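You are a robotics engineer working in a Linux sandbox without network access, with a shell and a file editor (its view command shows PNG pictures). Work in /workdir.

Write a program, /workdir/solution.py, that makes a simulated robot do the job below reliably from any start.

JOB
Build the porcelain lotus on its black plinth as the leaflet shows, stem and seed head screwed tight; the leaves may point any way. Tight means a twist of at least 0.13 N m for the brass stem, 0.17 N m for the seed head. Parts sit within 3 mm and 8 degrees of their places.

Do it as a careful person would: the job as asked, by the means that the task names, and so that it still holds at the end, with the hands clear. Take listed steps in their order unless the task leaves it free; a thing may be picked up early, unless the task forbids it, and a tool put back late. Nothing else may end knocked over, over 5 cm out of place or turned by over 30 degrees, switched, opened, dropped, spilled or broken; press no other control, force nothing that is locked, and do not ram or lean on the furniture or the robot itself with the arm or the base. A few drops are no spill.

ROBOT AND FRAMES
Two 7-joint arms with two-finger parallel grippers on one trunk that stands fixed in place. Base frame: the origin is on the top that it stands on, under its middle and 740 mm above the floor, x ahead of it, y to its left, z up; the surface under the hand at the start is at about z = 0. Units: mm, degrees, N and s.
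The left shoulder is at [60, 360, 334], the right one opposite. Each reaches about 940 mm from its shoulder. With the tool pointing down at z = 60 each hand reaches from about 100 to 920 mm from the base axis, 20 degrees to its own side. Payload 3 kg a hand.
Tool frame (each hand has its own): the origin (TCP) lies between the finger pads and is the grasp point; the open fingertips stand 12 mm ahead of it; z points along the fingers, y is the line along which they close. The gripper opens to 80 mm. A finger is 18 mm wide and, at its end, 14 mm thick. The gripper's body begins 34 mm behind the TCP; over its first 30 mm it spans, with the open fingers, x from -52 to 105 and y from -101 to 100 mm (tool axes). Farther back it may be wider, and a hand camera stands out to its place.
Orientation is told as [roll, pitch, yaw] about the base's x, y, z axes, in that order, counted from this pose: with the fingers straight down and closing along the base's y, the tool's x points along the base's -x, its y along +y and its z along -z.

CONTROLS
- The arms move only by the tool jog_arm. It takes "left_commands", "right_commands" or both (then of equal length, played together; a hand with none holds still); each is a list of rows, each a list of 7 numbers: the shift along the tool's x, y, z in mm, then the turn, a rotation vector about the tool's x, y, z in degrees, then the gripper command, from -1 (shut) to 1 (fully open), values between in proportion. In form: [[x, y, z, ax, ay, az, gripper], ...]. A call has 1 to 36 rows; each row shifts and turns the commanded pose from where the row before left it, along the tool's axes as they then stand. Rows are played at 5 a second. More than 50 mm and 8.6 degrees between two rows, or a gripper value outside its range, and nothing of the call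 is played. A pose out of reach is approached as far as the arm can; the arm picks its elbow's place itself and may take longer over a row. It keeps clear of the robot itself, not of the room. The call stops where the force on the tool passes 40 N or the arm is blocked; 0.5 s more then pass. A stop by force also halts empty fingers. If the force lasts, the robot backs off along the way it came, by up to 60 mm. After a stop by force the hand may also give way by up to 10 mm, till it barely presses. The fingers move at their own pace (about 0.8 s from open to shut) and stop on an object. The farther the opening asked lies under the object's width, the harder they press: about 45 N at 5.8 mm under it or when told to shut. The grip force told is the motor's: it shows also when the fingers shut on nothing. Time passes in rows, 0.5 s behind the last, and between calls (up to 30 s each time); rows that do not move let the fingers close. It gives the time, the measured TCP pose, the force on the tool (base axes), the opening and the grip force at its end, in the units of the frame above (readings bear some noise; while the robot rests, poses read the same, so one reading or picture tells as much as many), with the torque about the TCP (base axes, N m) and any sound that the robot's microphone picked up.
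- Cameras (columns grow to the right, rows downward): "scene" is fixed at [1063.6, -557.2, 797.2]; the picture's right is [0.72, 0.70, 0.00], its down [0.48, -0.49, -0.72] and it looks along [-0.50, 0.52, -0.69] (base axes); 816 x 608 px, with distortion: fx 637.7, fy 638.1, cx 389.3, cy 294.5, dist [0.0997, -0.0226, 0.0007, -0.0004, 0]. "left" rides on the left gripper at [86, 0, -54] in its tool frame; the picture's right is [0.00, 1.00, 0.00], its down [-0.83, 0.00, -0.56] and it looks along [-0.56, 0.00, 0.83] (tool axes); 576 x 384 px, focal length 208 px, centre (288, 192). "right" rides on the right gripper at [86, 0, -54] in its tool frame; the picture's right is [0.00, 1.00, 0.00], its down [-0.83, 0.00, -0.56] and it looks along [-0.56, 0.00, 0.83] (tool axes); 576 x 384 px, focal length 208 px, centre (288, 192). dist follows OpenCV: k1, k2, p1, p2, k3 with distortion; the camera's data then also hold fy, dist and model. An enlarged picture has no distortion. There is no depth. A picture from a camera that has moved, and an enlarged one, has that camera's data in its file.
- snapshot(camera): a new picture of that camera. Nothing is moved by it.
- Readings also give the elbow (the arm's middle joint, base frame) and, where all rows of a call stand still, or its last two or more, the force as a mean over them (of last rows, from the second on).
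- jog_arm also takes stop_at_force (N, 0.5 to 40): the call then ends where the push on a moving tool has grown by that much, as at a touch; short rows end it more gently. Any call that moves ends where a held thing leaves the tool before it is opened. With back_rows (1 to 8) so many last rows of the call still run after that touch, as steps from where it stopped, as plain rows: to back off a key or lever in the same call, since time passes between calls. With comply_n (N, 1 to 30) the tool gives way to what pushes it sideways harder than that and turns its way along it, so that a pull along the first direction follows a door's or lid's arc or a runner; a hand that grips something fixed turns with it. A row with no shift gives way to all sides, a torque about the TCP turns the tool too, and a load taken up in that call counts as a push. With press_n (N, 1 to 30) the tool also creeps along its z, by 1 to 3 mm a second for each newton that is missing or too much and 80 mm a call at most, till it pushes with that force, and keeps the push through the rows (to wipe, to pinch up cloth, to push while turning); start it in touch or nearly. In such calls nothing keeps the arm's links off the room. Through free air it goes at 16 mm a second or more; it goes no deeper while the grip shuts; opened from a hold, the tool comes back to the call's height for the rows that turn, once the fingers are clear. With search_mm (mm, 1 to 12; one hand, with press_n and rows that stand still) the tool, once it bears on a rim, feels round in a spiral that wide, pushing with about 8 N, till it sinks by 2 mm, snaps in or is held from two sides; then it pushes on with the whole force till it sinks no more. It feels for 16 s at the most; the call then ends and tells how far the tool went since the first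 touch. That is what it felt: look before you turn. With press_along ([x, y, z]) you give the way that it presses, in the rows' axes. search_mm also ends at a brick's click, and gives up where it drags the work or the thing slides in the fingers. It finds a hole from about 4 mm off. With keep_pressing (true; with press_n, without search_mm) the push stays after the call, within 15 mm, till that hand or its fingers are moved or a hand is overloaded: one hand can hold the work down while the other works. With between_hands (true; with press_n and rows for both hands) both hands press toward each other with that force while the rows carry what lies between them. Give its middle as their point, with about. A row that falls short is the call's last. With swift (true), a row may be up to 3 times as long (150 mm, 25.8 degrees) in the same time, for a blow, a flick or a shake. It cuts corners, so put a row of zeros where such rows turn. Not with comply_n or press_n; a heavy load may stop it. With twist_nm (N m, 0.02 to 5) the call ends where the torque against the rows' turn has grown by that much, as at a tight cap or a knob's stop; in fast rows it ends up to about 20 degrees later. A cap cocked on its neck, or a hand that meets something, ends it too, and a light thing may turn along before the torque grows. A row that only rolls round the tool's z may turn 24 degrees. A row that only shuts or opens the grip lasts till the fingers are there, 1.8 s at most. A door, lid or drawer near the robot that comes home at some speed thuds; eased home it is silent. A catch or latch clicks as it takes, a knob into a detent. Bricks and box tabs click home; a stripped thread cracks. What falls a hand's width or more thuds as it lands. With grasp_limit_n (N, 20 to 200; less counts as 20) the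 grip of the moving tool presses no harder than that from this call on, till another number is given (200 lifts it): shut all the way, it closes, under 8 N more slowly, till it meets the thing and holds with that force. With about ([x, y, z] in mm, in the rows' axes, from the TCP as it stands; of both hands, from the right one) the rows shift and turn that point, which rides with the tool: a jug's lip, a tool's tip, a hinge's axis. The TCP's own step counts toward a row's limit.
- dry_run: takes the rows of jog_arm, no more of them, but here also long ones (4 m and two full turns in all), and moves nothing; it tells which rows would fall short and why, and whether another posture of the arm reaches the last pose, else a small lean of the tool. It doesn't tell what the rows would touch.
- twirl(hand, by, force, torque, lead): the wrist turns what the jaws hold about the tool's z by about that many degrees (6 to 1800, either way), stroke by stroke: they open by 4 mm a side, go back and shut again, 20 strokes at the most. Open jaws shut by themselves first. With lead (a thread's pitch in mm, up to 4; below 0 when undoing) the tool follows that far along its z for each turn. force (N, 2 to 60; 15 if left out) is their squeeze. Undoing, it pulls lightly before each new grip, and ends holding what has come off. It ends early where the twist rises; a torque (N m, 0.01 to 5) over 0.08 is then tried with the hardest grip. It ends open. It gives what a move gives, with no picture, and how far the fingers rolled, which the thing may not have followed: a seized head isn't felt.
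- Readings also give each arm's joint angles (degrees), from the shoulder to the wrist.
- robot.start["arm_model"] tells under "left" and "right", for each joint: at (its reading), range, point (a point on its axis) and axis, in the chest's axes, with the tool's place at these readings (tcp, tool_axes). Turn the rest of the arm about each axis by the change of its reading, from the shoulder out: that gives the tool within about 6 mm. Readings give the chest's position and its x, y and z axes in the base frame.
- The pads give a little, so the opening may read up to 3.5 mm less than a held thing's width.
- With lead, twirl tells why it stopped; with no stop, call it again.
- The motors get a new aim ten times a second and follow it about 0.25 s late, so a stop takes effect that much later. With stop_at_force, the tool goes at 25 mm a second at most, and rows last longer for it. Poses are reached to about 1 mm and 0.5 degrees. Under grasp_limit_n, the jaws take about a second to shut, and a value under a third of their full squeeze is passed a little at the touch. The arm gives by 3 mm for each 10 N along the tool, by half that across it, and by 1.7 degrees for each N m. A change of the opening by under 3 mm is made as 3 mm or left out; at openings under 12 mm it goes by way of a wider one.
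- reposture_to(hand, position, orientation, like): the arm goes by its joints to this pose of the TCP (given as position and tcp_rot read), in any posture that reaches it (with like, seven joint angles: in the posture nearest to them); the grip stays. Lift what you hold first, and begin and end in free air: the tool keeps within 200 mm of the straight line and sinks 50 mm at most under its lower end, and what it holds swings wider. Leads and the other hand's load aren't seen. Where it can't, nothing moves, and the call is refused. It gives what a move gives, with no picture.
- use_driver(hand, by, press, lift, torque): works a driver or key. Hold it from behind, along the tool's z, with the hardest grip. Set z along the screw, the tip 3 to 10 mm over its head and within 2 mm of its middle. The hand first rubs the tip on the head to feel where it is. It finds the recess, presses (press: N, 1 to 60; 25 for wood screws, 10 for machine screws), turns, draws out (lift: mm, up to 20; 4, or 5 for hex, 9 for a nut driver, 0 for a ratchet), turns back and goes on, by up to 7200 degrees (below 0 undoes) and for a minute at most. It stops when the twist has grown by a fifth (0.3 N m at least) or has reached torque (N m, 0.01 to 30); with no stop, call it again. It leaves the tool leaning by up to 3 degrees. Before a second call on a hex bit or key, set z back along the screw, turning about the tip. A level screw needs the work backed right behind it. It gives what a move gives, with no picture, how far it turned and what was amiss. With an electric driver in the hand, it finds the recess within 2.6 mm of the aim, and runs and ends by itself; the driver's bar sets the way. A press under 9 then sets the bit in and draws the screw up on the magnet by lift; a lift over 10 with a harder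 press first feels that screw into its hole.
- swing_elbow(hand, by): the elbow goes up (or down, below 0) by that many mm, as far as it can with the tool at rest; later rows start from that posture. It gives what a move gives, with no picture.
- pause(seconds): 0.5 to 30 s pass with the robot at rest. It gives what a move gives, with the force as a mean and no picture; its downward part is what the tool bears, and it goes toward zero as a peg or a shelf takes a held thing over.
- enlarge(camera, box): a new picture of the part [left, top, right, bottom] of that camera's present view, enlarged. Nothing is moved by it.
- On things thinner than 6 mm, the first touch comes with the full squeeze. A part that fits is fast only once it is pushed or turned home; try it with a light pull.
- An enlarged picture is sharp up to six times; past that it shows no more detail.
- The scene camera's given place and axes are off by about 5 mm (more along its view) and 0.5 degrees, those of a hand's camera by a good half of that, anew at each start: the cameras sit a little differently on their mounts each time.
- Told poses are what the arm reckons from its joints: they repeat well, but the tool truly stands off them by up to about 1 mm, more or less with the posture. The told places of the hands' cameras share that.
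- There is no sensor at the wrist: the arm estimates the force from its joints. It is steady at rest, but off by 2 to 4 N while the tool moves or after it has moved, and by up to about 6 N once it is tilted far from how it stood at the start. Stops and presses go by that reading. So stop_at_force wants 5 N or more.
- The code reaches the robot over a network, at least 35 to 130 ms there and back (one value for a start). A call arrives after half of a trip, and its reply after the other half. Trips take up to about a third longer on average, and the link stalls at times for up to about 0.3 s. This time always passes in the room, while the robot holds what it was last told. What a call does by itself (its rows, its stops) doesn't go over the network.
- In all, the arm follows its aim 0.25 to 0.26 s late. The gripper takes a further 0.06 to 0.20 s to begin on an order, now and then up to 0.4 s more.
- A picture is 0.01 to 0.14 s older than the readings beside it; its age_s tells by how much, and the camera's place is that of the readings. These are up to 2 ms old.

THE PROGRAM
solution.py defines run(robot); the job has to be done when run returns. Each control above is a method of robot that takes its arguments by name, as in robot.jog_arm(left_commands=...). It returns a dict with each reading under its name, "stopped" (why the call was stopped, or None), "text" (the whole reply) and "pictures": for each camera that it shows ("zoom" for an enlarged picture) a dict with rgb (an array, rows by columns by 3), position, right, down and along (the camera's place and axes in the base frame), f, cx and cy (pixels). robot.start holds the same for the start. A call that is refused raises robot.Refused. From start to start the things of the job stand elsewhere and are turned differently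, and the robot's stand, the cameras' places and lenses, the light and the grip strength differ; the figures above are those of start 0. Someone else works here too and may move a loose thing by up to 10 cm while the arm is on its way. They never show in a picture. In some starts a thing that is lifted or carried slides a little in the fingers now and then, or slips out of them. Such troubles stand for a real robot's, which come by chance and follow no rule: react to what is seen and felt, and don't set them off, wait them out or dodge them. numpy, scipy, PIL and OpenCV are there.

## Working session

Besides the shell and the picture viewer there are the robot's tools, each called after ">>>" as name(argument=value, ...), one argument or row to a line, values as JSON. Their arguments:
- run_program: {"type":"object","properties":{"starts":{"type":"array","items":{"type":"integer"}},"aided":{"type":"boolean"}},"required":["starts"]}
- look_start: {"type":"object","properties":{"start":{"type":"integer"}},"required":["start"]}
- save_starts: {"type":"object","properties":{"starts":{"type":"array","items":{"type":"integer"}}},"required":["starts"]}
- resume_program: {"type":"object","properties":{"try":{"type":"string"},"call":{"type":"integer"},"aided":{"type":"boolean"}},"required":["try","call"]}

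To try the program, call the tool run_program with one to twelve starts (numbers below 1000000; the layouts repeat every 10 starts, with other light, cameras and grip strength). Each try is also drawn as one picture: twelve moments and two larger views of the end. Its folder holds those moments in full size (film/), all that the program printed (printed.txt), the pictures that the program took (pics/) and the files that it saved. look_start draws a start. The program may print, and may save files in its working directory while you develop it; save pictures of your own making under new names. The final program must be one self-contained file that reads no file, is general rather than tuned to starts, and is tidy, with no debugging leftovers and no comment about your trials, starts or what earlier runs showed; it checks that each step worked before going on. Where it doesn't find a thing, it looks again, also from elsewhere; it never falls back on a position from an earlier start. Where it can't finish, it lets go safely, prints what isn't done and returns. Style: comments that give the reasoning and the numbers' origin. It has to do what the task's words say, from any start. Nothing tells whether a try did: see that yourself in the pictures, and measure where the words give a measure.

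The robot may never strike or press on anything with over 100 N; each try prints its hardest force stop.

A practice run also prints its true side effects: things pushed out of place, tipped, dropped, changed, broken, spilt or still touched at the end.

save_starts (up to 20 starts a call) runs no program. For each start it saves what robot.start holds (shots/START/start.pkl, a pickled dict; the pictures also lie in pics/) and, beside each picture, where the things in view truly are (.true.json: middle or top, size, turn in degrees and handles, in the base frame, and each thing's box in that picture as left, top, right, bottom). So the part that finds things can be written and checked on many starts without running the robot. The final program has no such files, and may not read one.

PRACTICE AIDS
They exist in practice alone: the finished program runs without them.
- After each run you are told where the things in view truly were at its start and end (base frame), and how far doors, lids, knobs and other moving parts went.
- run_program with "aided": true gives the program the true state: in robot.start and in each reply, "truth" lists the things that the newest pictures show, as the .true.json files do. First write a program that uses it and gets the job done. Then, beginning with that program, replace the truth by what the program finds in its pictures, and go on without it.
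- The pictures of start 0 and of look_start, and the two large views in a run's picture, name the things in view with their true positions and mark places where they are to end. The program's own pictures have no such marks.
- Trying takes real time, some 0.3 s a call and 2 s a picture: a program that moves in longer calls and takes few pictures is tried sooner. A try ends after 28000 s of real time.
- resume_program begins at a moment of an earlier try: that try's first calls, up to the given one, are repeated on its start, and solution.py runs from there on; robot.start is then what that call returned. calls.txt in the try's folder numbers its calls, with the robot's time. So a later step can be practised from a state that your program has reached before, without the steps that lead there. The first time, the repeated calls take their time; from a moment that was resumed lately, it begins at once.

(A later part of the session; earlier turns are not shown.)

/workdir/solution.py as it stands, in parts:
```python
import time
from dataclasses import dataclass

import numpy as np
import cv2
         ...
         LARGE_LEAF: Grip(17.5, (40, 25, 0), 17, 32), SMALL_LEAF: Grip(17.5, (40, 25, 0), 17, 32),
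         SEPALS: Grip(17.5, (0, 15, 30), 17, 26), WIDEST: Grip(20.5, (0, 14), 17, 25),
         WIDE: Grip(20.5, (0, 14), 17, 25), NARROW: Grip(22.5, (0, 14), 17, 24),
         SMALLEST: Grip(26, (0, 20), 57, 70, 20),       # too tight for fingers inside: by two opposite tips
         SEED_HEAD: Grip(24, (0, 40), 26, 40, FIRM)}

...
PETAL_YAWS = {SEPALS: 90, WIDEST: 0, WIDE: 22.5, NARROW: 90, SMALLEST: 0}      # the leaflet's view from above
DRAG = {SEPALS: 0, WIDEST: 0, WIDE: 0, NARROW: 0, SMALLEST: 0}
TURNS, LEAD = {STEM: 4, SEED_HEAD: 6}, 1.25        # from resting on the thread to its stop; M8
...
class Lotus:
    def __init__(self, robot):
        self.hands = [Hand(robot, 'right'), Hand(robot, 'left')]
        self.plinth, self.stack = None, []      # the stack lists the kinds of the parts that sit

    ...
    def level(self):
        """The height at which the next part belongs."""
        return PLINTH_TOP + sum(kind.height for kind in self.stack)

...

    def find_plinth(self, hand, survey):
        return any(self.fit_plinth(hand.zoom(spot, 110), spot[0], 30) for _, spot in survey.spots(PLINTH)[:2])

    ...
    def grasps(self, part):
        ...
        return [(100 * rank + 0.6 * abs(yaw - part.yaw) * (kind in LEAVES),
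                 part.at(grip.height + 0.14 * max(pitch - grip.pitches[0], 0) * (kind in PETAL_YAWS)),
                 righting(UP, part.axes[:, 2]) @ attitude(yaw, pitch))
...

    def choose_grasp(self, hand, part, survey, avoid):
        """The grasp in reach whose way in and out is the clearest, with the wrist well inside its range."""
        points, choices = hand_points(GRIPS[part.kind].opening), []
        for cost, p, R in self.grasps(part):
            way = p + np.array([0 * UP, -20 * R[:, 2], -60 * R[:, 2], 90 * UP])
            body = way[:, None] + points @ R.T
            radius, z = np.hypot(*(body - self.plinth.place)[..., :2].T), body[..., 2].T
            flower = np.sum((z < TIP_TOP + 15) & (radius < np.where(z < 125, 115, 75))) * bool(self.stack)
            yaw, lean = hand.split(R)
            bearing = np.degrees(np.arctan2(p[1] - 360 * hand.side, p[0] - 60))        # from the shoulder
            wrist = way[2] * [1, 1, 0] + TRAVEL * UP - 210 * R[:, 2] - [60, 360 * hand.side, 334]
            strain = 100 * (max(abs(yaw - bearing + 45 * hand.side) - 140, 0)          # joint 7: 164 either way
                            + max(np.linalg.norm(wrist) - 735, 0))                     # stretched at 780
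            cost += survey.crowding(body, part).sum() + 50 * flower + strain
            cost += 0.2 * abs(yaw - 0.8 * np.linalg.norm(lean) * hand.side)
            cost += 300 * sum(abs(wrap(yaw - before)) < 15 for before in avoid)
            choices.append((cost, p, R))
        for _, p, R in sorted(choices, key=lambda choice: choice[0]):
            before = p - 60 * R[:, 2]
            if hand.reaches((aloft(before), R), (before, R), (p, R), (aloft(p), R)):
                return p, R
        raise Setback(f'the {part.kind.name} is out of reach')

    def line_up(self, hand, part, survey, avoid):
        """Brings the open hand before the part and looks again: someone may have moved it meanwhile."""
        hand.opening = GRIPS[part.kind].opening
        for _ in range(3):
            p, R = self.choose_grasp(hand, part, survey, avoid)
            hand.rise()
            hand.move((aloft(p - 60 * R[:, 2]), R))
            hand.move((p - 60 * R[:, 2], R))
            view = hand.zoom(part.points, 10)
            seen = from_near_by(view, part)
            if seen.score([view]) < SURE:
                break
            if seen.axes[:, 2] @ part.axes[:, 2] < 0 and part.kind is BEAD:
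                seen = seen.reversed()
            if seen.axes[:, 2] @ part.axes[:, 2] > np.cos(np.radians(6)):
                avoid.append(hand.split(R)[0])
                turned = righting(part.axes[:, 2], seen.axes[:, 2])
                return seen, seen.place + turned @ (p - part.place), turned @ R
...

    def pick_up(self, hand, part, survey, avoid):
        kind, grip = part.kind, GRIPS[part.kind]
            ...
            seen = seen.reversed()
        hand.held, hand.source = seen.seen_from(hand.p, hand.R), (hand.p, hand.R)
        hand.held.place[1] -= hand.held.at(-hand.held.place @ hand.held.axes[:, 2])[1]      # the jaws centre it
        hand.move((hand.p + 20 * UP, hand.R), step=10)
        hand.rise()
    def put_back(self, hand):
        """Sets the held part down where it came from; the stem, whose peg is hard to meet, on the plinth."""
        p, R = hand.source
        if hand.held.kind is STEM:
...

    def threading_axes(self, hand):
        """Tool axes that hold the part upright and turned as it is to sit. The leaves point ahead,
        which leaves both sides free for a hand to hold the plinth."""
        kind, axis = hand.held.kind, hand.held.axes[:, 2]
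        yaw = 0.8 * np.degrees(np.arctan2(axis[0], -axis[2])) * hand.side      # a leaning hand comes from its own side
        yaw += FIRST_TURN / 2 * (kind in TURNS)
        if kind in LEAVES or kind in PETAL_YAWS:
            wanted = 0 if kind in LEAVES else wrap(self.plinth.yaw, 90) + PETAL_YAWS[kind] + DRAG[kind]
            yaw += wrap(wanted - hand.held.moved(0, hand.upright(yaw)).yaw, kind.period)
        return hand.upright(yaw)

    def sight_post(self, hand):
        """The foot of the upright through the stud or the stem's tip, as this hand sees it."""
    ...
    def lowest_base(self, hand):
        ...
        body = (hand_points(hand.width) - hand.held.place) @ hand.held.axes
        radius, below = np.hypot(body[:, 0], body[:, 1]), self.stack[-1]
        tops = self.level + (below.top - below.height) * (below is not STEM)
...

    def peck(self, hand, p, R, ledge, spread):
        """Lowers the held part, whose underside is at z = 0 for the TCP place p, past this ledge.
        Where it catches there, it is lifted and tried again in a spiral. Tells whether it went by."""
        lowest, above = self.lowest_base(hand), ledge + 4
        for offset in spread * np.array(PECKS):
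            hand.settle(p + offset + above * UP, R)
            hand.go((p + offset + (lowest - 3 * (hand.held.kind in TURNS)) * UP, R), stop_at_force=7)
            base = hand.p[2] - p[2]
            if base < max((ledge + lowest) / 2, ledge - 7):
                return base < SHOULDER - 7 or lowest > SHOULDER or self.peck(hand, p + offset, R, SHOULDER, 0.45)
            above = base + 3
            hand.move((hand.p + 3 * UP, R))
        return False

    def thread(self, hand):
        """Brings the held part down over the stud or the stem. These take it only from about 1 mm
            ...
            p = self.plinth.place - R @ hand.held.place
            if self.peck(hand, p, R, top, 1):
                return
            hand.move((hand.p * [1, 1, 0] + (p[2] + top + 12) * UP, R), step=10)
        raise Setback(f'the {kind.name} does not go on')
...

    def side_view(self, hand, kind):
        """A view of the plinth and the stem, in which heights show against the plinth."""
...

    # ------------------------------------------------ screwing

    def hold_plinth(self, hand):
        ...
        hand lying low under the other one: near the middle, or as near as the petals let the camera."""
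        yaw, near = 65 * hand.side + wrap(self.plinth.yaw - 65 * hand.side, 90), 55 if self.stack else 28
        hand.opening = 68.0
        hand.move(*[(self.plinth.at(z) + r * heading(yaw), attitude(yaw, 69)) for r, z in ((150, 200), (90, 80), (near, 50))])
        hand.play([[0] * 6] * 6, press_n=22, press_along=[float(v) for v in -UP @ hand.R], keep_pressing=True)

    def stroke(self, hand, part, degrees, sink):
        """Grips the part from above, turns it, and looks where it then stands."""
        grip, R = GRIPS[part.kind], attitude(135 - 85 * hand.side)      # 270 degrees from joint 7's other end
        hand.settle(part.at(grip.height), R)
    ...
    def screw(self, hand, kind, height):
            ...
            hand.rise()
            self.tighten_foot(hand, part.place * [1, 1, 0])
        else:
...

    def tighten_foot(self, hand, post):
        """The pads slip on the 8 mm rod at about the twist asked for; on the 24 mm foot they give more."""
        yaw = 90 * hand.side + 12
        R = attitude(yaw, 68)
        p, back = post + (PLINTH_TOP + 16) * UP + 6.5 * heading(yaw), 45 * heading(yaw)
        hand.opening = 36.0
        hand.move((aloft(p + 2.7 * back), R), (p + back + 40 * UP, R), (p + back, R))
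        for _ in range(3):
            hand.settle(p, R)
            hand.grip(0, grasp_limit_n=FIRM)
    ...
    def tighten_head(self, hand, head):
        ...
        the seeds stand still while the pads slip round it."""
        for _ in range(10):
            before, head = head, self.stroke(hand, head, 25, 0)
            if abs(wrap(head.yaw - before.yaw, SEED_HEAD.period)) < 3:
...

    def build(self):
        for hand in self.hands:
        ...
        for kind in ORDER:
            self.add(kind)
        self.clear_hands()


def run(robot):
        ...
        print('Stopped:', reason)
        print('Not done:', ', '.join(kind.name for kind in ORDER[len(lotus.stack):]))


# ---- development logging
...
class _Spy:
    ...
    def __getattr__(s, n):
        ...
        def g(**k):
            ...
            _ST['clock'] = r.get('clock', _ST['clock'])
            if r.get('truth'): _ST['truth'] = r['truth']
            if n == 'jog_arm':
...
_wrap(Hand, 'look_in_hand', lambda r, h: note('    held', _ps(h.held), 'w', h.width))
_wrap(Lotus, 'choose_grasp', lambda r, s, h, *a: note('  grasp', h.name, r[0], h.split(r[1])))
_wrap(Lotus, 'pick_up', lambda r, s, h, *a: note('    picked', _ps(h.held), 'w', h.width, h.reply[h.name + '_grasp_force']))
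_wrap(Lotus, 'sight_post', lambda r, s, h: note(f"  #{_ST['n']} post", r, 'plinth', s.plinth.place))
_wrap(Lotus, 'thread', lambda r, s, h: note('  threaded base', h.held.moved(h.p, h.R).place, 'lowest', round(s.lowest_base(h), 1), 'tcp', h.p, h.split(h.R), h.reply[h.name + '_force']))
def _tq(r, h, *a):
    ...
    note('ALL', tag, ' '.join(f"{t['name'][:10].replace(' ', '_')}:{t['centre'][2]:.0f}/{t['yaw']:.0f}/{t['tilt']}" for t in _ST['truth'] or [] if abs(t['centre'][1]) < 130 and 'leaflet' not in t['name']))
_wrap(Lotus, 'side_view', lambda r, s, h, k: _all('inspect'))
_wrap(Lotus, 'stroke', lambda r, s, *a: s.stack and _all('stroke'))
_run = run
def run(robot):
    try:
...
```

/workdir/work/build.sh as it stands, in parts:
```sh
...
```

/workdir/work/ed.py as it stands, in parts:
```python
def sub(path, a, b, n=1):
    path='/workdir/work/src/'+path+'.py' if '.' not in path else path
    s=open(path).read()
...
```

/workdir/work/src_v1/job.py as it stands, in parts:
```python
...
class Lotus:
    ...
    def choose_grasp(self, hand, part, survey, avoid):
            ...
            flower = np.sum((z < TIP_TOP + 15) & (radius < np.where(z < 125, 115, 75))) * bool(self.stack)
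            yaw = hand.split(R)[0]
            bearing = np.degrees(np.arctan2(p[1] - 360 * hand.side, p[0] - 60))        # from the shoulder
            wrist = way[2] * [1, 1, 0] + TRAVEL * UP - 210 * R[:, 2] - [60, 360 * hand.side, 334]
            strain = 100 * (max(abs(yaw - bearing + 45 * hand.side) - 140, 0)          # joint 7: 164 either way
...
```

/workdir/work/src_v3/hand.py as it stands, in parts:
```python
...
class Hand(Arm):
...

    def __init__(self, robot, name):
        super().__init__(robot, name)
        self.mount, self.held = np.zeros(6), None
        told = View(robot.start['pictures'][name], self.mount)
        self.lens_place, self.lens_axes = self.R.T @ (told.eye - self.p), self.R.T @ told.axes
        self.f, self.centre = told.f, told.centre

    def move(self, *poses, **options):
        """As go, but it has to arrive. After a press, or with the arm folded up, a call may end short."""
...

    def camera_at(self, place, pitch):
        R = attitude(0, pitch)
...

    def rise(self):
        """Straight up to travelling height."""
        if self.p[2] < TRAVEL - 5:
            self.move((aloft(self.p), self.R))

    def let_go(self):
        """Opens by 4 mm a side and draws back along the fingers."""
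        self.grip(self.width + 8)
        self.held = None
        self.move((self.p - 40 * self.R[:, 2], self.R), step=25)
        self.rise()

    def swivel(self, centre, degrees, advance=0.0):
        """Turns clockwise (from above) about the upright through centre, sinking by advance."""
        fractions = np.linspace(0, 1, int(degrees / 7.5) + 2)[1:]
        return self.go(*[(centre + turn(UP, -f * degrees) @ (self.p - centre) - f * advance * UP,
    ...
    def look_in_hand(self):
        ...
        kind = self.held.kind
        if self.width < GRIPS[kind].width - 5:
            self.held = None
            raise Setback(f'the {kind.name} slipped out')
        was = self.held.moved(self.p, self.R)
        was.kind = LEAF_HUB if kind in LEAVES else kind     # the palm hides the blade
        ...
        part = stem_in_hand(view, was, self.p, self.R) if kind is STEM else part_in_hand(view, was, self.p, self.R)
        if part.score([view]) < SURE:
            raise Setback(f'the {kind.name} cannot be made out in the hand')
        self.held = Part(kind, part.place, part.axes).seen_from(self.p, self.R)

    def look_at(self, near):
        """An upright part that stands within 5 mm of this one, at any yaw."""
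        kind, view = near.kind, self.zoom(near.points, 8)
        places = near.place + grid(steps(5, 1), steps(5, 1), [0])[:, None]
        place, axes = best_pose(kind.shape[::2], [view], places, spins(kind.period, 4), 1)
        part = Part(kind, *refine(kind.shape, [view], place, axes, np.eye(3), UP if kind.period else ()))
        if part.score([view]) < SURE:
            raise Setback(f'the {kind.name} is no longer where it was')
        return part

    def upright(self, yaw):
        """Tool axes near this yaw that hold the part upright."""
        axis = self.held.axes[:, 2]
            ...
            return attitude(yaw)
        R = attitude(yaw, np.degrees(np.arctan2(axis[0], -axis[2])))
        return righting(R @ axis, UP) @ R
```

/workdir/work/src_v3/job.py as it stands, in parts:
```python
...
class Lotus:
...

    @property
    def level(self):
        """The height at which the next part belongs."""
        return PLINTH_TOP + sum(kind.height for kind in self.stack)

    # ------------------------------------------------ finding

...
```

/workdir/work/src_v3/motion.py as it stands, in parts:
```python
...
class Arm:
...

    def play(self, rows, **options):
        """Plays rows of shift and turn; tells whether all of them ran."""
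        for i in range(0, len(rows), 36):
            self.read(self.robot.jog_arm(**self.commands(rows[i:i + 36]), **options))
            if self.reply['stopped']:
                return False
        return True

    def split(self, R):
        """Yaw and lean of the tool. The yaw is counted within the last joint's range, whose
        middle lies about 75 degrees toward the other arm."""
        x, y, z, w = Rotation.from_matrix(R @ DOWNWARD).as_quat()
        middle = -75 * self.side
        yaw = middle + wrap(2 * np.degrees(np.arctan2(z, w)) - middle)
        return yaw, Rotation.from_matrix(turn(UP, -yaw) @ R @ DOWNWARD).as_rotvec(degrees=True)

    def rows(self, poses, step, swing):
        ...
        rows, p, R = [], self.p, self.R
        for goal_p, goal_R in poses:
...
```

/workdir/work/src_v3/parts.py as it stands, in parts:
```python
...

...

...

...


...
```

```bash
cd /workdir; cat runs/019_start4*/log.txt | grep fit_plinth | python3 -c "
import sys,re,numpy as np
for l in sys.stdin:
    m=re.search(r'fit_plinth ([\d.]+) plinth \[\s*([-\d.]+)\s+([-\d.]+).*TRUE \[([-\d.]+), ([-\d.]+)',l)
    if m:
        s,x,y,X,Y=map(float,m.groups()); e=np.hypot(x-X,y-Y)
        if e>5 or s<0.58: print(s,round(e,1),end=' | ')
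"; cd work; cat > e1.py <<'E'
from ed import *
# ---- parts
sub('parts','return np.vstack([circle(4.5, height - 1), circle(9.0, height - 1, side=1)])','return np.vstack([circle(4.5, height - 1), circle(9.15, height - 1, side=1)])')
sub('parts','circle(9, 1, cap=-1, side=1), circle(4.5, 1, cap=-1), flanks(9, 1, height - 1, 6)','circle(9.15, 1, cap=-1, side=1), circle(4.5, 1, cap=-1), flanks(9.15, 1, height - 1, 6)')
sub('parts',"BEAD = Kind('bead'","ROD = Kind('stem', STEM.colour, 12, 12, STEM_LENGTH, np.vstack([FOOT, flanks(4.1, 20, 165, 16)]), 16)\nBEAD = Kind('bead'")
cut('parts','def part_in_hand','def stem_in_hand','''def part_in_hand(view, was, p, R):
    """A held part, which can slide along the pads and swing about the line between them. Tilted
    the other way a round top looks much the same, so the old pose competes with the search."""
    kind, slides = was.kind, grid(steps(7.5, 1.5), [0], steps(7.5, 1.5)) @ R.T
    swings = turn(np.outer(steps(30, 60 / (kind.reach + 9)), R[:, 1]), 1)
    found = best_pose(kind.shape[::2], [view], p + swings @ (was.place - p) + slides[:, None], swings @ was.axes, 1.2)
    fits = [Part(kind, *refine(kind.shape, [view], place, axes, R.T[::2], [R[:, 1], axes[:, 2]][:2 if kind.period else 1]))
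            for place, axes in ((was.place, was.axes), found)]
    return max(fits, key=lambda part: part.score([view]))


''')
# ---- hand
sub('hand','''    def __init__(self, robot, name):
        super().__init__(robot, name)
        self.mount, self.held = np.zeros(6), None
''','''    def __init__(self, robot, name):
        super().__init__(robot, name)
        self.mount = np.zeros(6)
        self.held = self.source = None      # the part in the tool's frame; the grasp that picked it up
        self.outward = np.zeros(3)          # the way out from under the flower
''')
cut('hand','    def move(self','    def camera_at','''    def play(self, rows, **options):
        complete = super().play(rows, **options)
        if self.held and (self.width < 3 or 'left the tool' in (self.reply['stopped'] or '')):
            kind, self.held = self.held.kind, None
            raise Setback(f'the {kind.name} slipped out')
        return complete

    def move(self, *poses, **options):
        """As go, but it has to arrive. After a press, or with the arm folded up, a call may end short."""
        for _ in range(3):
            if not self.go(*poses, **options) and 'force' in self.reply['stopped']:
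                break
            if np.linalg.norm(self.p - poses[-1][0]) < 4:
                return
            if not self.reply['stopped']:
                poses = poses[-1:]
        raise Setback(f'the {self.name} hand did not get through: {self.reply["stopped"]}')

''')
cut('hand','    def rise(self)','    def swivel','''    def rise(self):
        """Up to travelling height."""
        clear, self.outward = self.p + self.outward, np.zeros(3)
        if self.p[2] < TRAVEL - 5:
            self.move((clear, self.R), (aloft(clear), self.R))

    def let_go(self):
        """Opens by 4 mm a side and draws back along the fingers."""
        self.held = None
        self.grip(self.width + 8)
        self.move((self.p - 40 * self.R[:, 2], self.R), step=25)
        self.rise()

''')
sub('hand','int(degrees / 7.5) + 2','int(abs(degrees) / 7.5) + 2')
sub('hand','''        if self.width < GRIPS[kind].width - 5:
            self.held = None
            raise Setback(f'the {kind.name} slipped out')
''','')
sub('hand','''        if part.score([view]) < SURE:
            raise Setback(f'the {kind.name} cannot be made''','''        if part.score([view]) < 0.75 * SURE:        # the hand hides some of it
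            raise Setback(f'the {kind.name} cannot be made''')
cut('hand','    def look_at(self','    def upright','''    def look_at(self, near):
        """The stem or the seed head between the open fingers. The stem's thread would mislead the
        fit from here, so it is left out, and the stem's height is taken as given."""
        kind, view = ROD if near.kind is STEM else near.kind, self.zoom(near.points, 8)
        places = near.place + grid(steps(7, 1), steps(7, 1), [0])[:, None]
        place, axes = best_pose(kind.shape[::2], [view], places, spins(kind.period, 4), 1.2)
        part = Part(kind, *refine(kind.shape, [view], place, axes, *((FLAT, ()) if kind is ROD else (np.eye(3), UP))))
        if part.score([view]) < SURE:
            raise Setback(f'the {kind.name} is no longer where it was')
        return Part(near.kind, part.place, part.axes)

''')
sub('hand','''        R = attitude(yaw, np.degrees(np.arctan2(axis[0], -axis[2])))
        return righting(R @ axis, UP) @ R''','''        R = attitude(yaw, self.pitch_needed)
        return righting(R @ axis, UP) @ R''')
sub('hand','''    def upright(self, yaw):''','''    @property
    def pitch_needed(self):
        """The hand's pitch at which the held part stands upright."""
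        return np.degrees(np.arctan2(self.held.axes[0, 2], -self.held.axes[2, 2]))

    def upright(self, yaw):''')
E
python3 e1.py; python3 t_hand.py | grep -v "swing\|gain" | head -12; grep -h "stopped" ../runs/019_start4*/calls.txt | head -0; cat ../runs/019_start4*/log.txt | grep -o "hand): [a-z ]*" | sort | uniq -c; python3 - <<'E'
import sys; sys.path.insert(0,'/workdir/work')
from dat import *
import collections,re
c=collections.Counter()
for s in (41,46,47,48):
    for e in jogs(19,s):
        if e['r']['stopped']: c[re.sub(r'\d+','N',e['r']['stopped'])[:170]]+=1
for k,v in c.items(): print(v,k)
E
```

```text
0.45 15.6 | 0.71 5.0 | 0.49 12.9 | 0.45 3.9 | 0.41 10.4 | 0.29 18.1 | 0.4 6.8 | 0.56 0.9 | 0.47 12.1 | 0.5 14.4 | 0.45 4.9 | bead 26
  depth [-0.1 -0.2 -0.3 -0.2 -0.2 -0.1  0.3  0.2 -0.1 -0.1  0.5  0.6 -0.4 -0.4 -0.4 -0.5  0.2  0.1 -0.1 -0.3 -0.2 -0.2 -0.1 -0.2 -0.   0. ]
  across [-0.4 -0.4 -0.2 -0.3 -0.4 -0.4 -0.2 -0.2 -0.  -0.  -0.1 -0.1 -0.6 -0.6 -0.9 -0.9 -1.3 -1.3 -0.7 -0.7 -1.  -1.  -0.3 -0.3 -0.4 -0.4]
  score [66 65 62 63 65 65 66 65 64 64 67 61 66 62 69 59 68 68 64 63 63 59 66 63 65 62]
leaf's hub 22
  depth [-0.3 -0.5 -0.5 -0.6  0.2 -0.   0.1  0.  -0.3 -0.4 -0.2 -0.2 -0.5 -0.7 -0.5  0.7 -0.1 -0.1 -0.7 -0.8 -0.5 -0.5]
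  across [-0.5 -0.5 -0.7 -0.7 -0.1 -0.1 -0.  -0.1 -0.8 -0.8 -0.8 -0.8 -1.7 -1.7 -0.9 -1.  -1.1 -1.1 -0.3 -0.3 -0.5 -0.5]
  score [62 66 62 68 69 67 55 61 68 68 63 63 67 67 63 64 66 68 64 64 64 70]
sepal ring 10
  depth [-2.1 -1.8 -1.  -0.9 -2.6 -2.1 -1.2 -0.8  0.3  0.3]
  across [ 0.2  0.  -0.1  0.5 -0.6 -0.6 -0.3 -0.3  0.4  0.3]
  score [41 38 32 32 43 42 47 46 38 38]
     63 hand): the force on the tool changed 
     25 hand): the force on the tool changed  
      1 hand): the force on the tool changed by as much as was asked
      2 hand): the force on the tool passed  
      5 hand): the force on the tool passed i 
      2 hand): the force on the tool passed its limit at 
      9 hand): the held thing left the tool
29 stopped in row N (right hand): the force on the tool changed by as much as was asked; the commanded pose now lies on the row's line, as far along as the tool got
7 stopped in row N (right hand): the held thing left the tool; the commanded pose is now the measured one
4 stopped in row N (left hand): the force on the tool passed its limit at N N (the readings are from after the stop) (hand on the other arm); the commanded pose is now the 
2 stopped in row N (right hand): the force on the tool passed its limit at N N (the readings are from after the stop); the commanded pose is now the measured one
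1 stopped in row N (left hand): the force on the tool passed its limit at N N (the readings are from after the stop); the commanded pose is now the measured one
1 stopped in row N (left hand): the held thing left the tool; the commanded pose is now the measured one
```

```bash
cd /workdir/work; cat > e2.py <<'E'
from ed import *
sub('job',"SEPALS: Grip(17.5, (0, 15, 30), 17, 26), WIDEST: Grip(20.5, (0, 14), 17, 25),\n         WIDE: Grip(20.5, (0, 14), 17, 25), NARROW: Grip(22.5, (0, 14), 17, 24),",
 "SEPALS: Grip(17.5, (0, 20, 40), 17, 26), WIDEST: Grip(20, (0, 14, -22), 17, 25),\n         WIDE: Grip(20.5, (0, 14, -22), 17, 25), NARROW: Grip(22.5, (0, 14, -22), 17, 24),")
sub('job',"SMALLEST: Grip(26, (0, 20), 57, 70, 20), ","SMALLEST: Grip(26, (0, 20, 45), 57, 70, 20), ")
sub('job',"SEED_HEAD: Grip(24, (0, 40), 26, 40, FIRM)","SEED_HEAD: Grip(24, (0, 40, -22), 26, 40, FIRM)")
sub('job',"DRAG = {SEPALS: 0, WIDEST: 0, WIDE: 0, NARROW: 0, SMALLEST: 0}","DRAG = {SEPALS: 1, WIDEST: 3, WIDE: 4, NARROW: 5, SMALLEST: 6}")
sub('job',"# the stack lists the kinds of the parts that sit","# the stack lists the parts that sit")
cut('job',"        return PLINTH_TOP + sum(kind.height","    def find_plinth",'''        return PLINTH_TOP + sum(part.kind.height for part in self.stack)

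    def wanted_yaw(self, kind):
        """The leaves point ahead, which leaves both sides free for a hand to hold the plinth."""
        return 0 if kind in LEAVES else wrap(self.plinth.yaw, 90) + PETAL_YAWS[kind] + DRAG[kind]

    def in_flower(self, points):
        """How many of these points come within 12 mm of the stem or of a part on it."""
        near, z = np.zeros(points.shape[:-1], bool), points[..., 2]
        for part in self.stack:
            kind, base = part.kind, part.place[2]
            radius = kind.size if kind in LEAVES else kind.reach
            middle = self.plinth.place + (kind.reach - radius) * heading(part.yaw)
            within = np.hypot(points[..., 0] - middle[0], points[..., 1] - middle[1]) < radius + 12
            near |= within & (z > base - 12) & (z < base + kind.top + 12)
        return near.sum()

    # ------------------------------------------------ finding

    def fit_plinth(self, view, near):
        """Updates the plinth's pose from a view from the side, where the flower hides little of it."""
        places = near * [1, 1, 0] + grid(steps(33, 3), steps(33, 3), [0])[:, None]
        place, axes = best_pose(PLINTH.shape[::2], [view], places, spins(90, 4), 2.5)
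        plinth = Part(PLINTH, *refine(PLINTH.shape, [view], place, axes, FLAT, UP, (4, 3, 2, 1.5, 1, 1)))
        if plinth.score([view]) > 0.5:      # a fit with only one side right reaches that
            self.plinth = plinth
        return self.plinth is plinth

''')
sub('job',"self.fit_plinth(hand.zoom(spot, 110), spot[0], 30)","self.fit_plinth(hand.zoom(spot, 110), spot[0])")
sub('job',"0.14 * max(pitch - grip.pitches[0], 0) * (kind in PETAL_YAWS)","0.1 * abs(pitch) * (kind in PETAL_YAWS)")
cut('job',"    def choose_grasp","    def pick_up",'''    def choose_grasp(self, hand, part, survey, avoid):
        """The grasp in reach whose way in and out is the clearest, with the wrist well inside its
        range. Near the flower that way may have to pass outward of it."""
        points, choices = hand_points(GRIPS[part.kind].opening), []
        radial = (part.at(part.kind.height) - self.plinth.place) * [1, 1, 0]
        distance = np.linalg.norm(radial)
        outs = [0 * UP] + [way * radial / distance for way in (55, 110) if self.stack and 12 < distance < 190]
        for (cost, p, R), out in product(self.grasps(part), outs):
            back, lifts = -60 * R[:, 2], out + np.outer([14, 70, 130], UP)
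            body = p + np.array([0 * UP, back / 3, back, back + out, *lifts])[:, None] + points @ R.T
            yaw, lean = hand.split(R)
            bearing = np.degrees(np.arctan2(p[1] - 360 * hand.side, p[0] - 60))        # from the shoulder
            wrist = aloft(p + back + out) - 210 * R[:, 2] - [60, 360 * hand.side, 334]
            cost += 100 * max(abs(yaw - bearing + 45 * hand.side) - 140, 0)            # joint 7: 164 either way
            cost += 100 * max(np.linalg.norm(wrist) - 735, 0)                          # stretched at 780
            cost += 3 * survey.crowding(body[:5], part).sum() + 0.2 * abs(yaw - 0.8 * lean[1] * hand.side)
            cost += 50 * self.in_flower(body) + 200 * self.in_flower(part.points + lifts[:, None]) + np.linalg.norm(out)
            cost += 300 * sum(abs(wrap(yaw - before)) < 15 for before in avoid)
            choices.append((cost, p, R, out))
        for _, p, R, out in sorted(choices, key=lambda choice: choice[0])[:60]:
            before = p - 60 * R[:, 2]
            if hand.reaches((aloft(before + out), R), (before + out, R), (p, R), (aloft(p + out), R)):
                return p, R, out
        raise Setback(f'the {part.kind.name} is out of reach')

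    def line_up(self, hand, part, survey, avoid):
        """Brings the open hand before the part and looks again: someone may have moved it meanwhile."""
        hand.opening = GRIPS[part.kind].opening
        for _ in range(3):
            hand.rise()
            p, R, out = self.choose_grasp(hand, part, survey, avoid)
            hand.come_down(p - 60 * R[:, 2], R, out)
            view = hand.zoom(part.points, 10)
            seen = from_near_by(view, part)
            if seen.score([view]) < SURE:
                break
            if seen.axes[:, 2] @ part.axes[:, 2] < 0 and part.kind is BEAD:
                seen = seen.reversed()
            if seen.axes[:, 2] @ part.axes[:, 2] > np.cos(np.radians(6)):
                avoid.append(hand.split(R)[0])
                turned = righting(part.axes[:, 2], seen.axes[:, 2])
                return seen, seen.place + turned @ (p - part.place), turned @ R
            part = seen
        raise Setback(f'the {part.kind.name} is no longer where it was')

''')
sub('job',"seen.seen_from(hand.p, hand.R), (hand.p, hand.R)","seen.seen_from(hand.p, hand.R), (hand.p, hand.R, hand.outward)")
sub('job',"hand.move((hand.p + 20 * UP, hand.R), step=10)","hand.move((hand.p + 14 * UP, hand.R), step=10)")
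cut('job',"        p, R = hand.source","        for _ in range(3):\n            if hand.go((p, R), stop",'''        p, R, out = hand.source
        if hand.held.kind is STEM:
            R = hand.upright(0)
            p = self.plinth.at(PLINTH_TOP - 5) + [0, 33 * hand.side, 0] - R @ hand.held.place
        hand.rise()
        hand.come_down(p + (14 if out.any() else 35) * UP, R, out)
''')
cut('job',"    def threading_axes","    def sight_post",'''    def threading_axes(self, hand):
        """Tool axes that hold the part upright and turned as it is to sit."""
        kind = hand.held.kind
        yaw = 0.8 * hand.pitch_needed * hand.side + FIRST_TURN / 2 * (kind in TURNS)      # a leaning hand comes from its own side
        if kind in LEAVES or kind in PETAL_YAWS:
            yaw += wrap(self.wanted_yaw(kind) - hand.held.moved(0, hand.upright(yaw)).yaw, kind.period)
        return hand.upright(yaw)

''')
sub('job','''            yaw, lean = hand.split(R)
            aside, steep = 60 * heading(yaw), attitude(yaw, min(np.linalg.norm(lean), 40))
            hand.move((aloft(self.plinth.place + aside), steep))''','''            yaw = hand.split(R)[0]
            aside, steep = 60 * heading(yaw), attitude(yaw, min(hand.pitch_needed, 40))
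            hand.move((aloft(self.plinth.place + aside), steep), step=35)''')
sub('job',"below = np.hypot(body[:, 0], body[:, 1]), self.stack[-1]","below = np.hypot(body[:, 0], body[:, 1]), self.stack[-1].kind")
cut('job',"    def peck","    def thread(self",'''    def peck(self, hand, p, R, ledge, spread):
        """Lowers the held part, whose underside is at z = 0 for the TCP place p, past this ledge. Where
        it catches there, it is lifted and tried again in a spiral. Gives the p at which it went by."""
        lowest, above = self.lowest_base(hand), ledge + 4
        for tried in p + spread * np.array(PECKS):
            hand.settle(tried + above * UP, R)
            arrived = hand.go((tried + (lowest - 3 * (hand.held.kind in TURNS)) * UP, R), stop_at_force=7)
            base = hand.p[2] - p[2]
            if arrived or base < max((ledge + lowest) / 2, ledge - 7):
                return tried
            above = base + 3
            hand.move((hand.p + 3 * UP, R))

''')
sub('job','''            if self.peck(hand, p, R, top, 1):
                return
''','''            passed = self.peck(hand, p, R, top, 1)
            if passed is not None and kind not in TURNS and hand.p[2] - p[2] > SHOULDER - 2.5:
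                passed = self.peck(hand, passed, R, SHOULDER, 0.45)
            if passed is not None:
                return
''')
cut('job',"    def side_view","    # ------------------------------------------------ screwing",'''    def side_view(self, hand, wanted):
        """A view of the plinth and the stem, in which heights show against the plinth."""
        R = turn([1, 0, 0], -30 * hand.side) @ attitude(0, 20)
        hand.opening = 80.0
        hand.move((self.plinth.place + [-20, 230 * hand.side, 370] - R @ hand.lens_place, R))
        return hand.zoom(np.vstack([self.plinth.points, wanted.points, self.plinth.at(TIP_TOP + 25)]), 12)

    def inspect(self, hand, kind, level):
        """The pose of such a part on the stem, at this level or above; None if neither hand sees it there."""
        for hand in (hand, self.other(hand)):
            self.other(hand).to_lookout()
            view = self.side_view(hand, Part(kind, self.plinth.at(level), np.eye(3)))
            if not self.fit_plinth(view, self.plinth.place):
                any(self.find_plinth(*pair) for pair in self.surveys(LOOKOUTS[0]).items())
                continue
            heights = np.arange(level - 6, level + 14 if kind in TURNS else TIP_TOP, 1.5)
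            places = self.plinth.place + grid(steps(1, 1), [0], heights)[:, None]
            pose = best_pose(kind.shape[::2], [view], places, spins(kind.period, 4), 1.2)
            pose = refine(kind.shape, [view], *pose, np.eye(3)[::2], UP if kind.period else ())
            if kind in PETAL_YAWS:          # the leaves' weight tilts the loose rings by 4 degrees
                pose = refine(kind.shape, [view], *pose, np.eye(3)[::2], np.eye(3))
            if Part(kind, *pose).score([view]) > SURE:
                return Part(kind, *pose)

    def turn_ring(self, hand, ring, degrees):
        """Turns a seated ring clockwise. The stem keeps the hand from its hub, so the fingers go
        down into the notches on both sides of one petal and take it along."""
        kind = ring.kind
        yaw = 75 * hand.side + wrap(ring.yaw - 75 * hand.side, kind.period)
        R, tip = attitude(yaw), self.plinth.at(ring.place[2] + kind.top) + (kind.reach - 4) * heading(yaw)
        hand.opening = np.radians(kind.period) * kind.reach - 18        # from notch to notch, less a finger
        hand.come_down(tip + 18 * UP, R)
        hand.go((tip - UP, R), stop_at_force=6)
        hand.move((hand.p + UP, R))
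        hand.swivel(self.plinth.place, degrees + np.sign(degrees) * 80 / kind.reach)    # 1.4 mm of play
        hand.swivel(self.plinth.place, -np.sign(degrees) * 80 / kind.reach)
        hand.rise()

    def true_up(self, hand, ring):
        """Sees to it that the topmost ring is turned as in the leaflet."""
        kind, level = ring.kind, self.level - ring.kind.height
        for tolerance in (3.5, 3.5, 4, 5, 6):
            error = wrap(ring.yaw - self.wanted_yaw(kind), kind.period)
            if abs(error) < tolerance:
                return
            self.turn_ring(hand, ring, error)
            ring = self.inspect(hand, kind, level) or ring
        raise Setback(f'the {kind.name} does not turn to its place')

''')
cut('job',"        yaw, near = 65 * hand.side","        hand.play([[0] * 6] * 6",'''        hand.opening = 68.0
        hand.move((self.plinth.at(210) + 150 * heading(90 * hand.side), attitude(90 * hand.side, 69)))
        if not self.fit_plinth(hand.zoom(self.plinth.points, 25), self.plinth.place):
            raise Setback('the plinth is no longer where it was')
        yaw, near = 80 * hand.side + wrap(self.plinth.yaw - 80 * hand.side, 90), 55 if self.stack else 28
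        hand.move(*[(self.plinth.at(z) + r * heading(yaw), attitude(yaw, 69)) for r, z in ((150, 170), (95, 80), (near, 50))])
''')
sub('job',"self.tighten_foot(hand, part.place * [1, 1, 0])","self.tighten_foot(hand, part.place * [1, 1, 0], helper.split(helper.R)[0] + 180 * hand.side + 12)")
sub('job','''    def tighten_foot(self, hand, post):''','''    def tighten_foot(self, hand, post, yaw):''')
sub('job','''        yaw = 90 * hand.side + 12
''','')
sub('job','''        hand.move((aloft(p + 2.7 * back), R), (p + back + 40 * UP, R), (p + back, R))
''','''        hand.move((aloft(p + 2.7 * back), R), (p + back + 40 * UP, R), (p + back, R))
        hand.move((p + back / 20, R), stop_at_force=12)
''')
cut('job',"        for _ in range(10):\n            before, head","    def build",'''        for _ in range(12):
            before, head = head, self.stroke(hand, head, 22, 0)
            followed = wrap(before.yaw - head.yaw - 11, SEED_HEAD.period) + 11
            if followed < 3:
                return
            if followed > 12:
                head = self.stroke(hand, head, 180, 0.3)
        raise Setback('the seed head does not come tight')

    # ------------------------------------------------ the whole

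    def add(self, kind):
        """Puts the next part on. After each attempt, what is seen on the stem decides how to go on."""
        hand, part, avoid = self.hands[0], None, []
        for attempt in range(8):
            done = kind not in TURNS
            try:
                if part is None:
                    if attempt:
                        self.check_top_ring(hand)
                    hand, *found = self.find(kind)
                    self.put_on(hand, *found, avoid)
                elif kind not in TURNS:     # it hangs on the stem
                    self.put_on(hand, part, self.surveys(LOOKOUTS[0])[hand], avoid)
                if kind in TURNS:
                    height = part.place[2] - self.level + 0.5 if part else (TURNS[kind] - FIRST_TURN / 360) * LEAD
                    self.screw(hand, kind, max(height, 0))
                    done = True
            except Setback as setback:
                print(setback)
                self.clear_hands()
            if self.plinth is None:
                break
            part = self.inspect(hand, kind, self.level)
            if done and part and abs(part.place[2] - self.level) < (2.5 if kind in TURNS else 4):
                self.stack.append(part)
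                return kind in PETAL_YAWS and self.true_up(hand, part)
        raise Setback(f'the {kind.name} could not be brought to its place')

    def check_top_ring(self, hand):
        """A falling part may have turned it."""
        kind = self.stack[-1].kind if self.stack else None
        ring = kind in PETAL_YAWS and self.inspect(hand, kind, self.level - kind.height)
        if ring:
            self.true_up(hand, ring)

    def clear_hands(self):
        """Puts down what is held and takes both hands out of the way, whatever happens meanwhile."""
        for hand in 3 * self.hands:
            try:
                if hand.held:
                    self.put_back(hand)
                if hand.p[2] < TRAVEL - 5:
                    hand.let_go()
                hand.to_lookout()
            except Setback as setback:
                print(setback)

''')
sub('job','''            self.add(kind)
        self.clear_hands()
''','''            self.add(kind)
''')
sub('job','''ORDER[len(lotus.stack):]))
''','''ORDER[len(lotus.stack):]))
    lotus.clear_hands()
''')
sub('hand','''    def rise(self):''','''    def come_down(self, p, R, outward=np.zeros(3)):
        """From travelling height to this pose, straight down at `outward` from it and then inward."""
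        self.move((aloft(p + outward), R))
        self.outward = outward
        self.move((p + outward, R), (p, R))

    def rise(self):''')
sub('motion','from dataclasses import dataclass\n','from dataclasses import dataclass\nfrom itertools import product\n')
# ---- dev
sub('dev',"_wrap(Lotus, 'side_view', lambda r, s, h, k: _all('inspect'))","_wrap(Lotus, 'side_view', lambda r, s, h, k: _all('inspect'))\n_wrap(Lotus, 'turn_ring', lambda r, s, h, ring, d: note('  TURN_RING', ring.kind.name, round(d, 1)))")
sub('dev',"r[0], h.split(r[1])))","r[0], round(h.split(r[1])[0]), h.split(r[1])[1], 'out', r[2]))")
sub('dev',"h.p, h.split(h.R), h.reply","h.p, round(h.split(h.R)[0]), h.split(h.R)[1], h.reply")
sub('dev',"            if r.get('truth')","            if _ST['clock'] > _ST.get('cap', 2000): raise RuntimeError('clock cap')\n            if r.get('truth')")
sub('dev',"_run = run\n",'''_swivel = Hand.swivel
def _sw2(h, centre, *a):
    if _CTX[-1] == 'tighten_foot': h.zoom(centre + 38 * UP, 16)
    r = _swivel(h, centre, *a)
    if _CTX[-1] == 'tighten_foot': h.zoom(centre + 38 * UP, 16)
    return r
Hand.swivel = _sw2
_run = run
''')
E
python3 e2.py; cat > src/x_sab.py <<'E'

# ---- sabotage: lets each part fall once on its way, in starts whose number is in the range
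import os as _os, random as _random
_START = int(_os.getcwd().rsplit('start', 1)[-1]) if 'start' in _os.getcwd() else -1
note('cwd', _os.getcwd())
if 1000 <= _START < 2000:
    _ST['cap'] = 2600
    _rng, _dropped, _approach = _random.Random(_START), set(), Lotus.approach
    def _ap2(s, hand, top):
        kind = hand.held.kind
        if len(s.stack) not in _dropped and (kind is not BEAD or _rng.random() < 0.4):
            _dropped.add(len(s.stack))
            R = s.threading_axes(hand); yaw = hand.split(R)[0]
            rows = hand.rows([(aloft(s.plinth.place + 60 * heading(yaw)), attitude(yaw, min(hand.pitch_needed, 40)))], 35, 8)
            k = _rng.randrange(len(rows) + 1)
            rows = [[*map(float, r), -1.0 if i < k else (hand.width + 6) / 40 - 1] for i, r in enumerate(rows + [[0] * 6] * 2)][:k + 3]
            hand.read(hand.robot.jog_arm(**{hand.name + '_commands': rows}))
            note('SAB', kind.name, k, 'at', hand.p, 'from stem', np.hypot(*(hand.p - s.plinth.place)[:2]).round())
            hand.grip(0)
        return _approach(s, hand, top)
    Lotus.approach = _ap2
    _add3 = Lotus.add
    def _add4(s, kind):
        try:
            return _add3(s, kind)
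        except Setback as e:
            note('SKIPPED', kind.name, e); s.clear_hands()
            if kind is STEM: raise
            _dropped.discard(len(s.stack))
    Lotus.add = _add4
    _find = Lotus.find
    def _find2(s, kind):
        try:
            return _find(s, kind)
        except Setback:
            note('LOST', [(t['centre'], t['tilt']) for t in _ST['truth'] if _NAMES[kind.name] in t['name']])
            raise RuntimeError('lost')
    Lotus.find = _find2
    def _add5(s, kind):
        try:
            return _add4(s, kind)
        except RuntimeError as e:
            if str(e) != 'lost' or kind is STEM: raise
            note('SKIPPED', kind.name); _dropped.discard(len(s.stack))
    Lotus.add = _add5
    _screw = Lotus.screw
    def _screw2(s, hand, kind, height):
        if kind is SEED_HEAD and len(s.stack) < 11: raise RuntimeError('short stack')
        return _screw(s, hand, kind, height)
    Lotus.screw = _screw2
E
./build.sh x_sab.py; python3 -m pyflakes ../solution.py 2>/dev/null | head; head -3 ../runs/019_start43/calls.txt; ls ../runs/019_start43/ -la | head
```

```text
1478 ../../solution.py
1 1.4 s jog_arm
2 1.8 s enlarge
3 3.4 s jog_arm
total 18000
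drwxr-xr-x  4 agent agent     4096 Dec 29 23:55 .
drwxr-xr-x 45 agent agent     4096 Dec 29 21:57 ..
-rw-r--r--  1 agent agent    65433 Jan  1  1970 calls.txt
drwxr-xr-x  2 agent agent     4096 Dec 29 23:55 film
-rw-r--r--  1 agent agent  1514130 Jan  1  1970 film.png
-rw-r--r--  1 agent agent 16711136 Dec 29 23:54 log.pkl
-rw-r--r--  1 agent agent    33712 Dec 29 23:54 log.txt
drwxr-xr-x  2 agent agent    12288 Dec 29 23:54 pics
-rw-r--r--  1 agent agent        0 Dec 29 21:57 printed.txt
```

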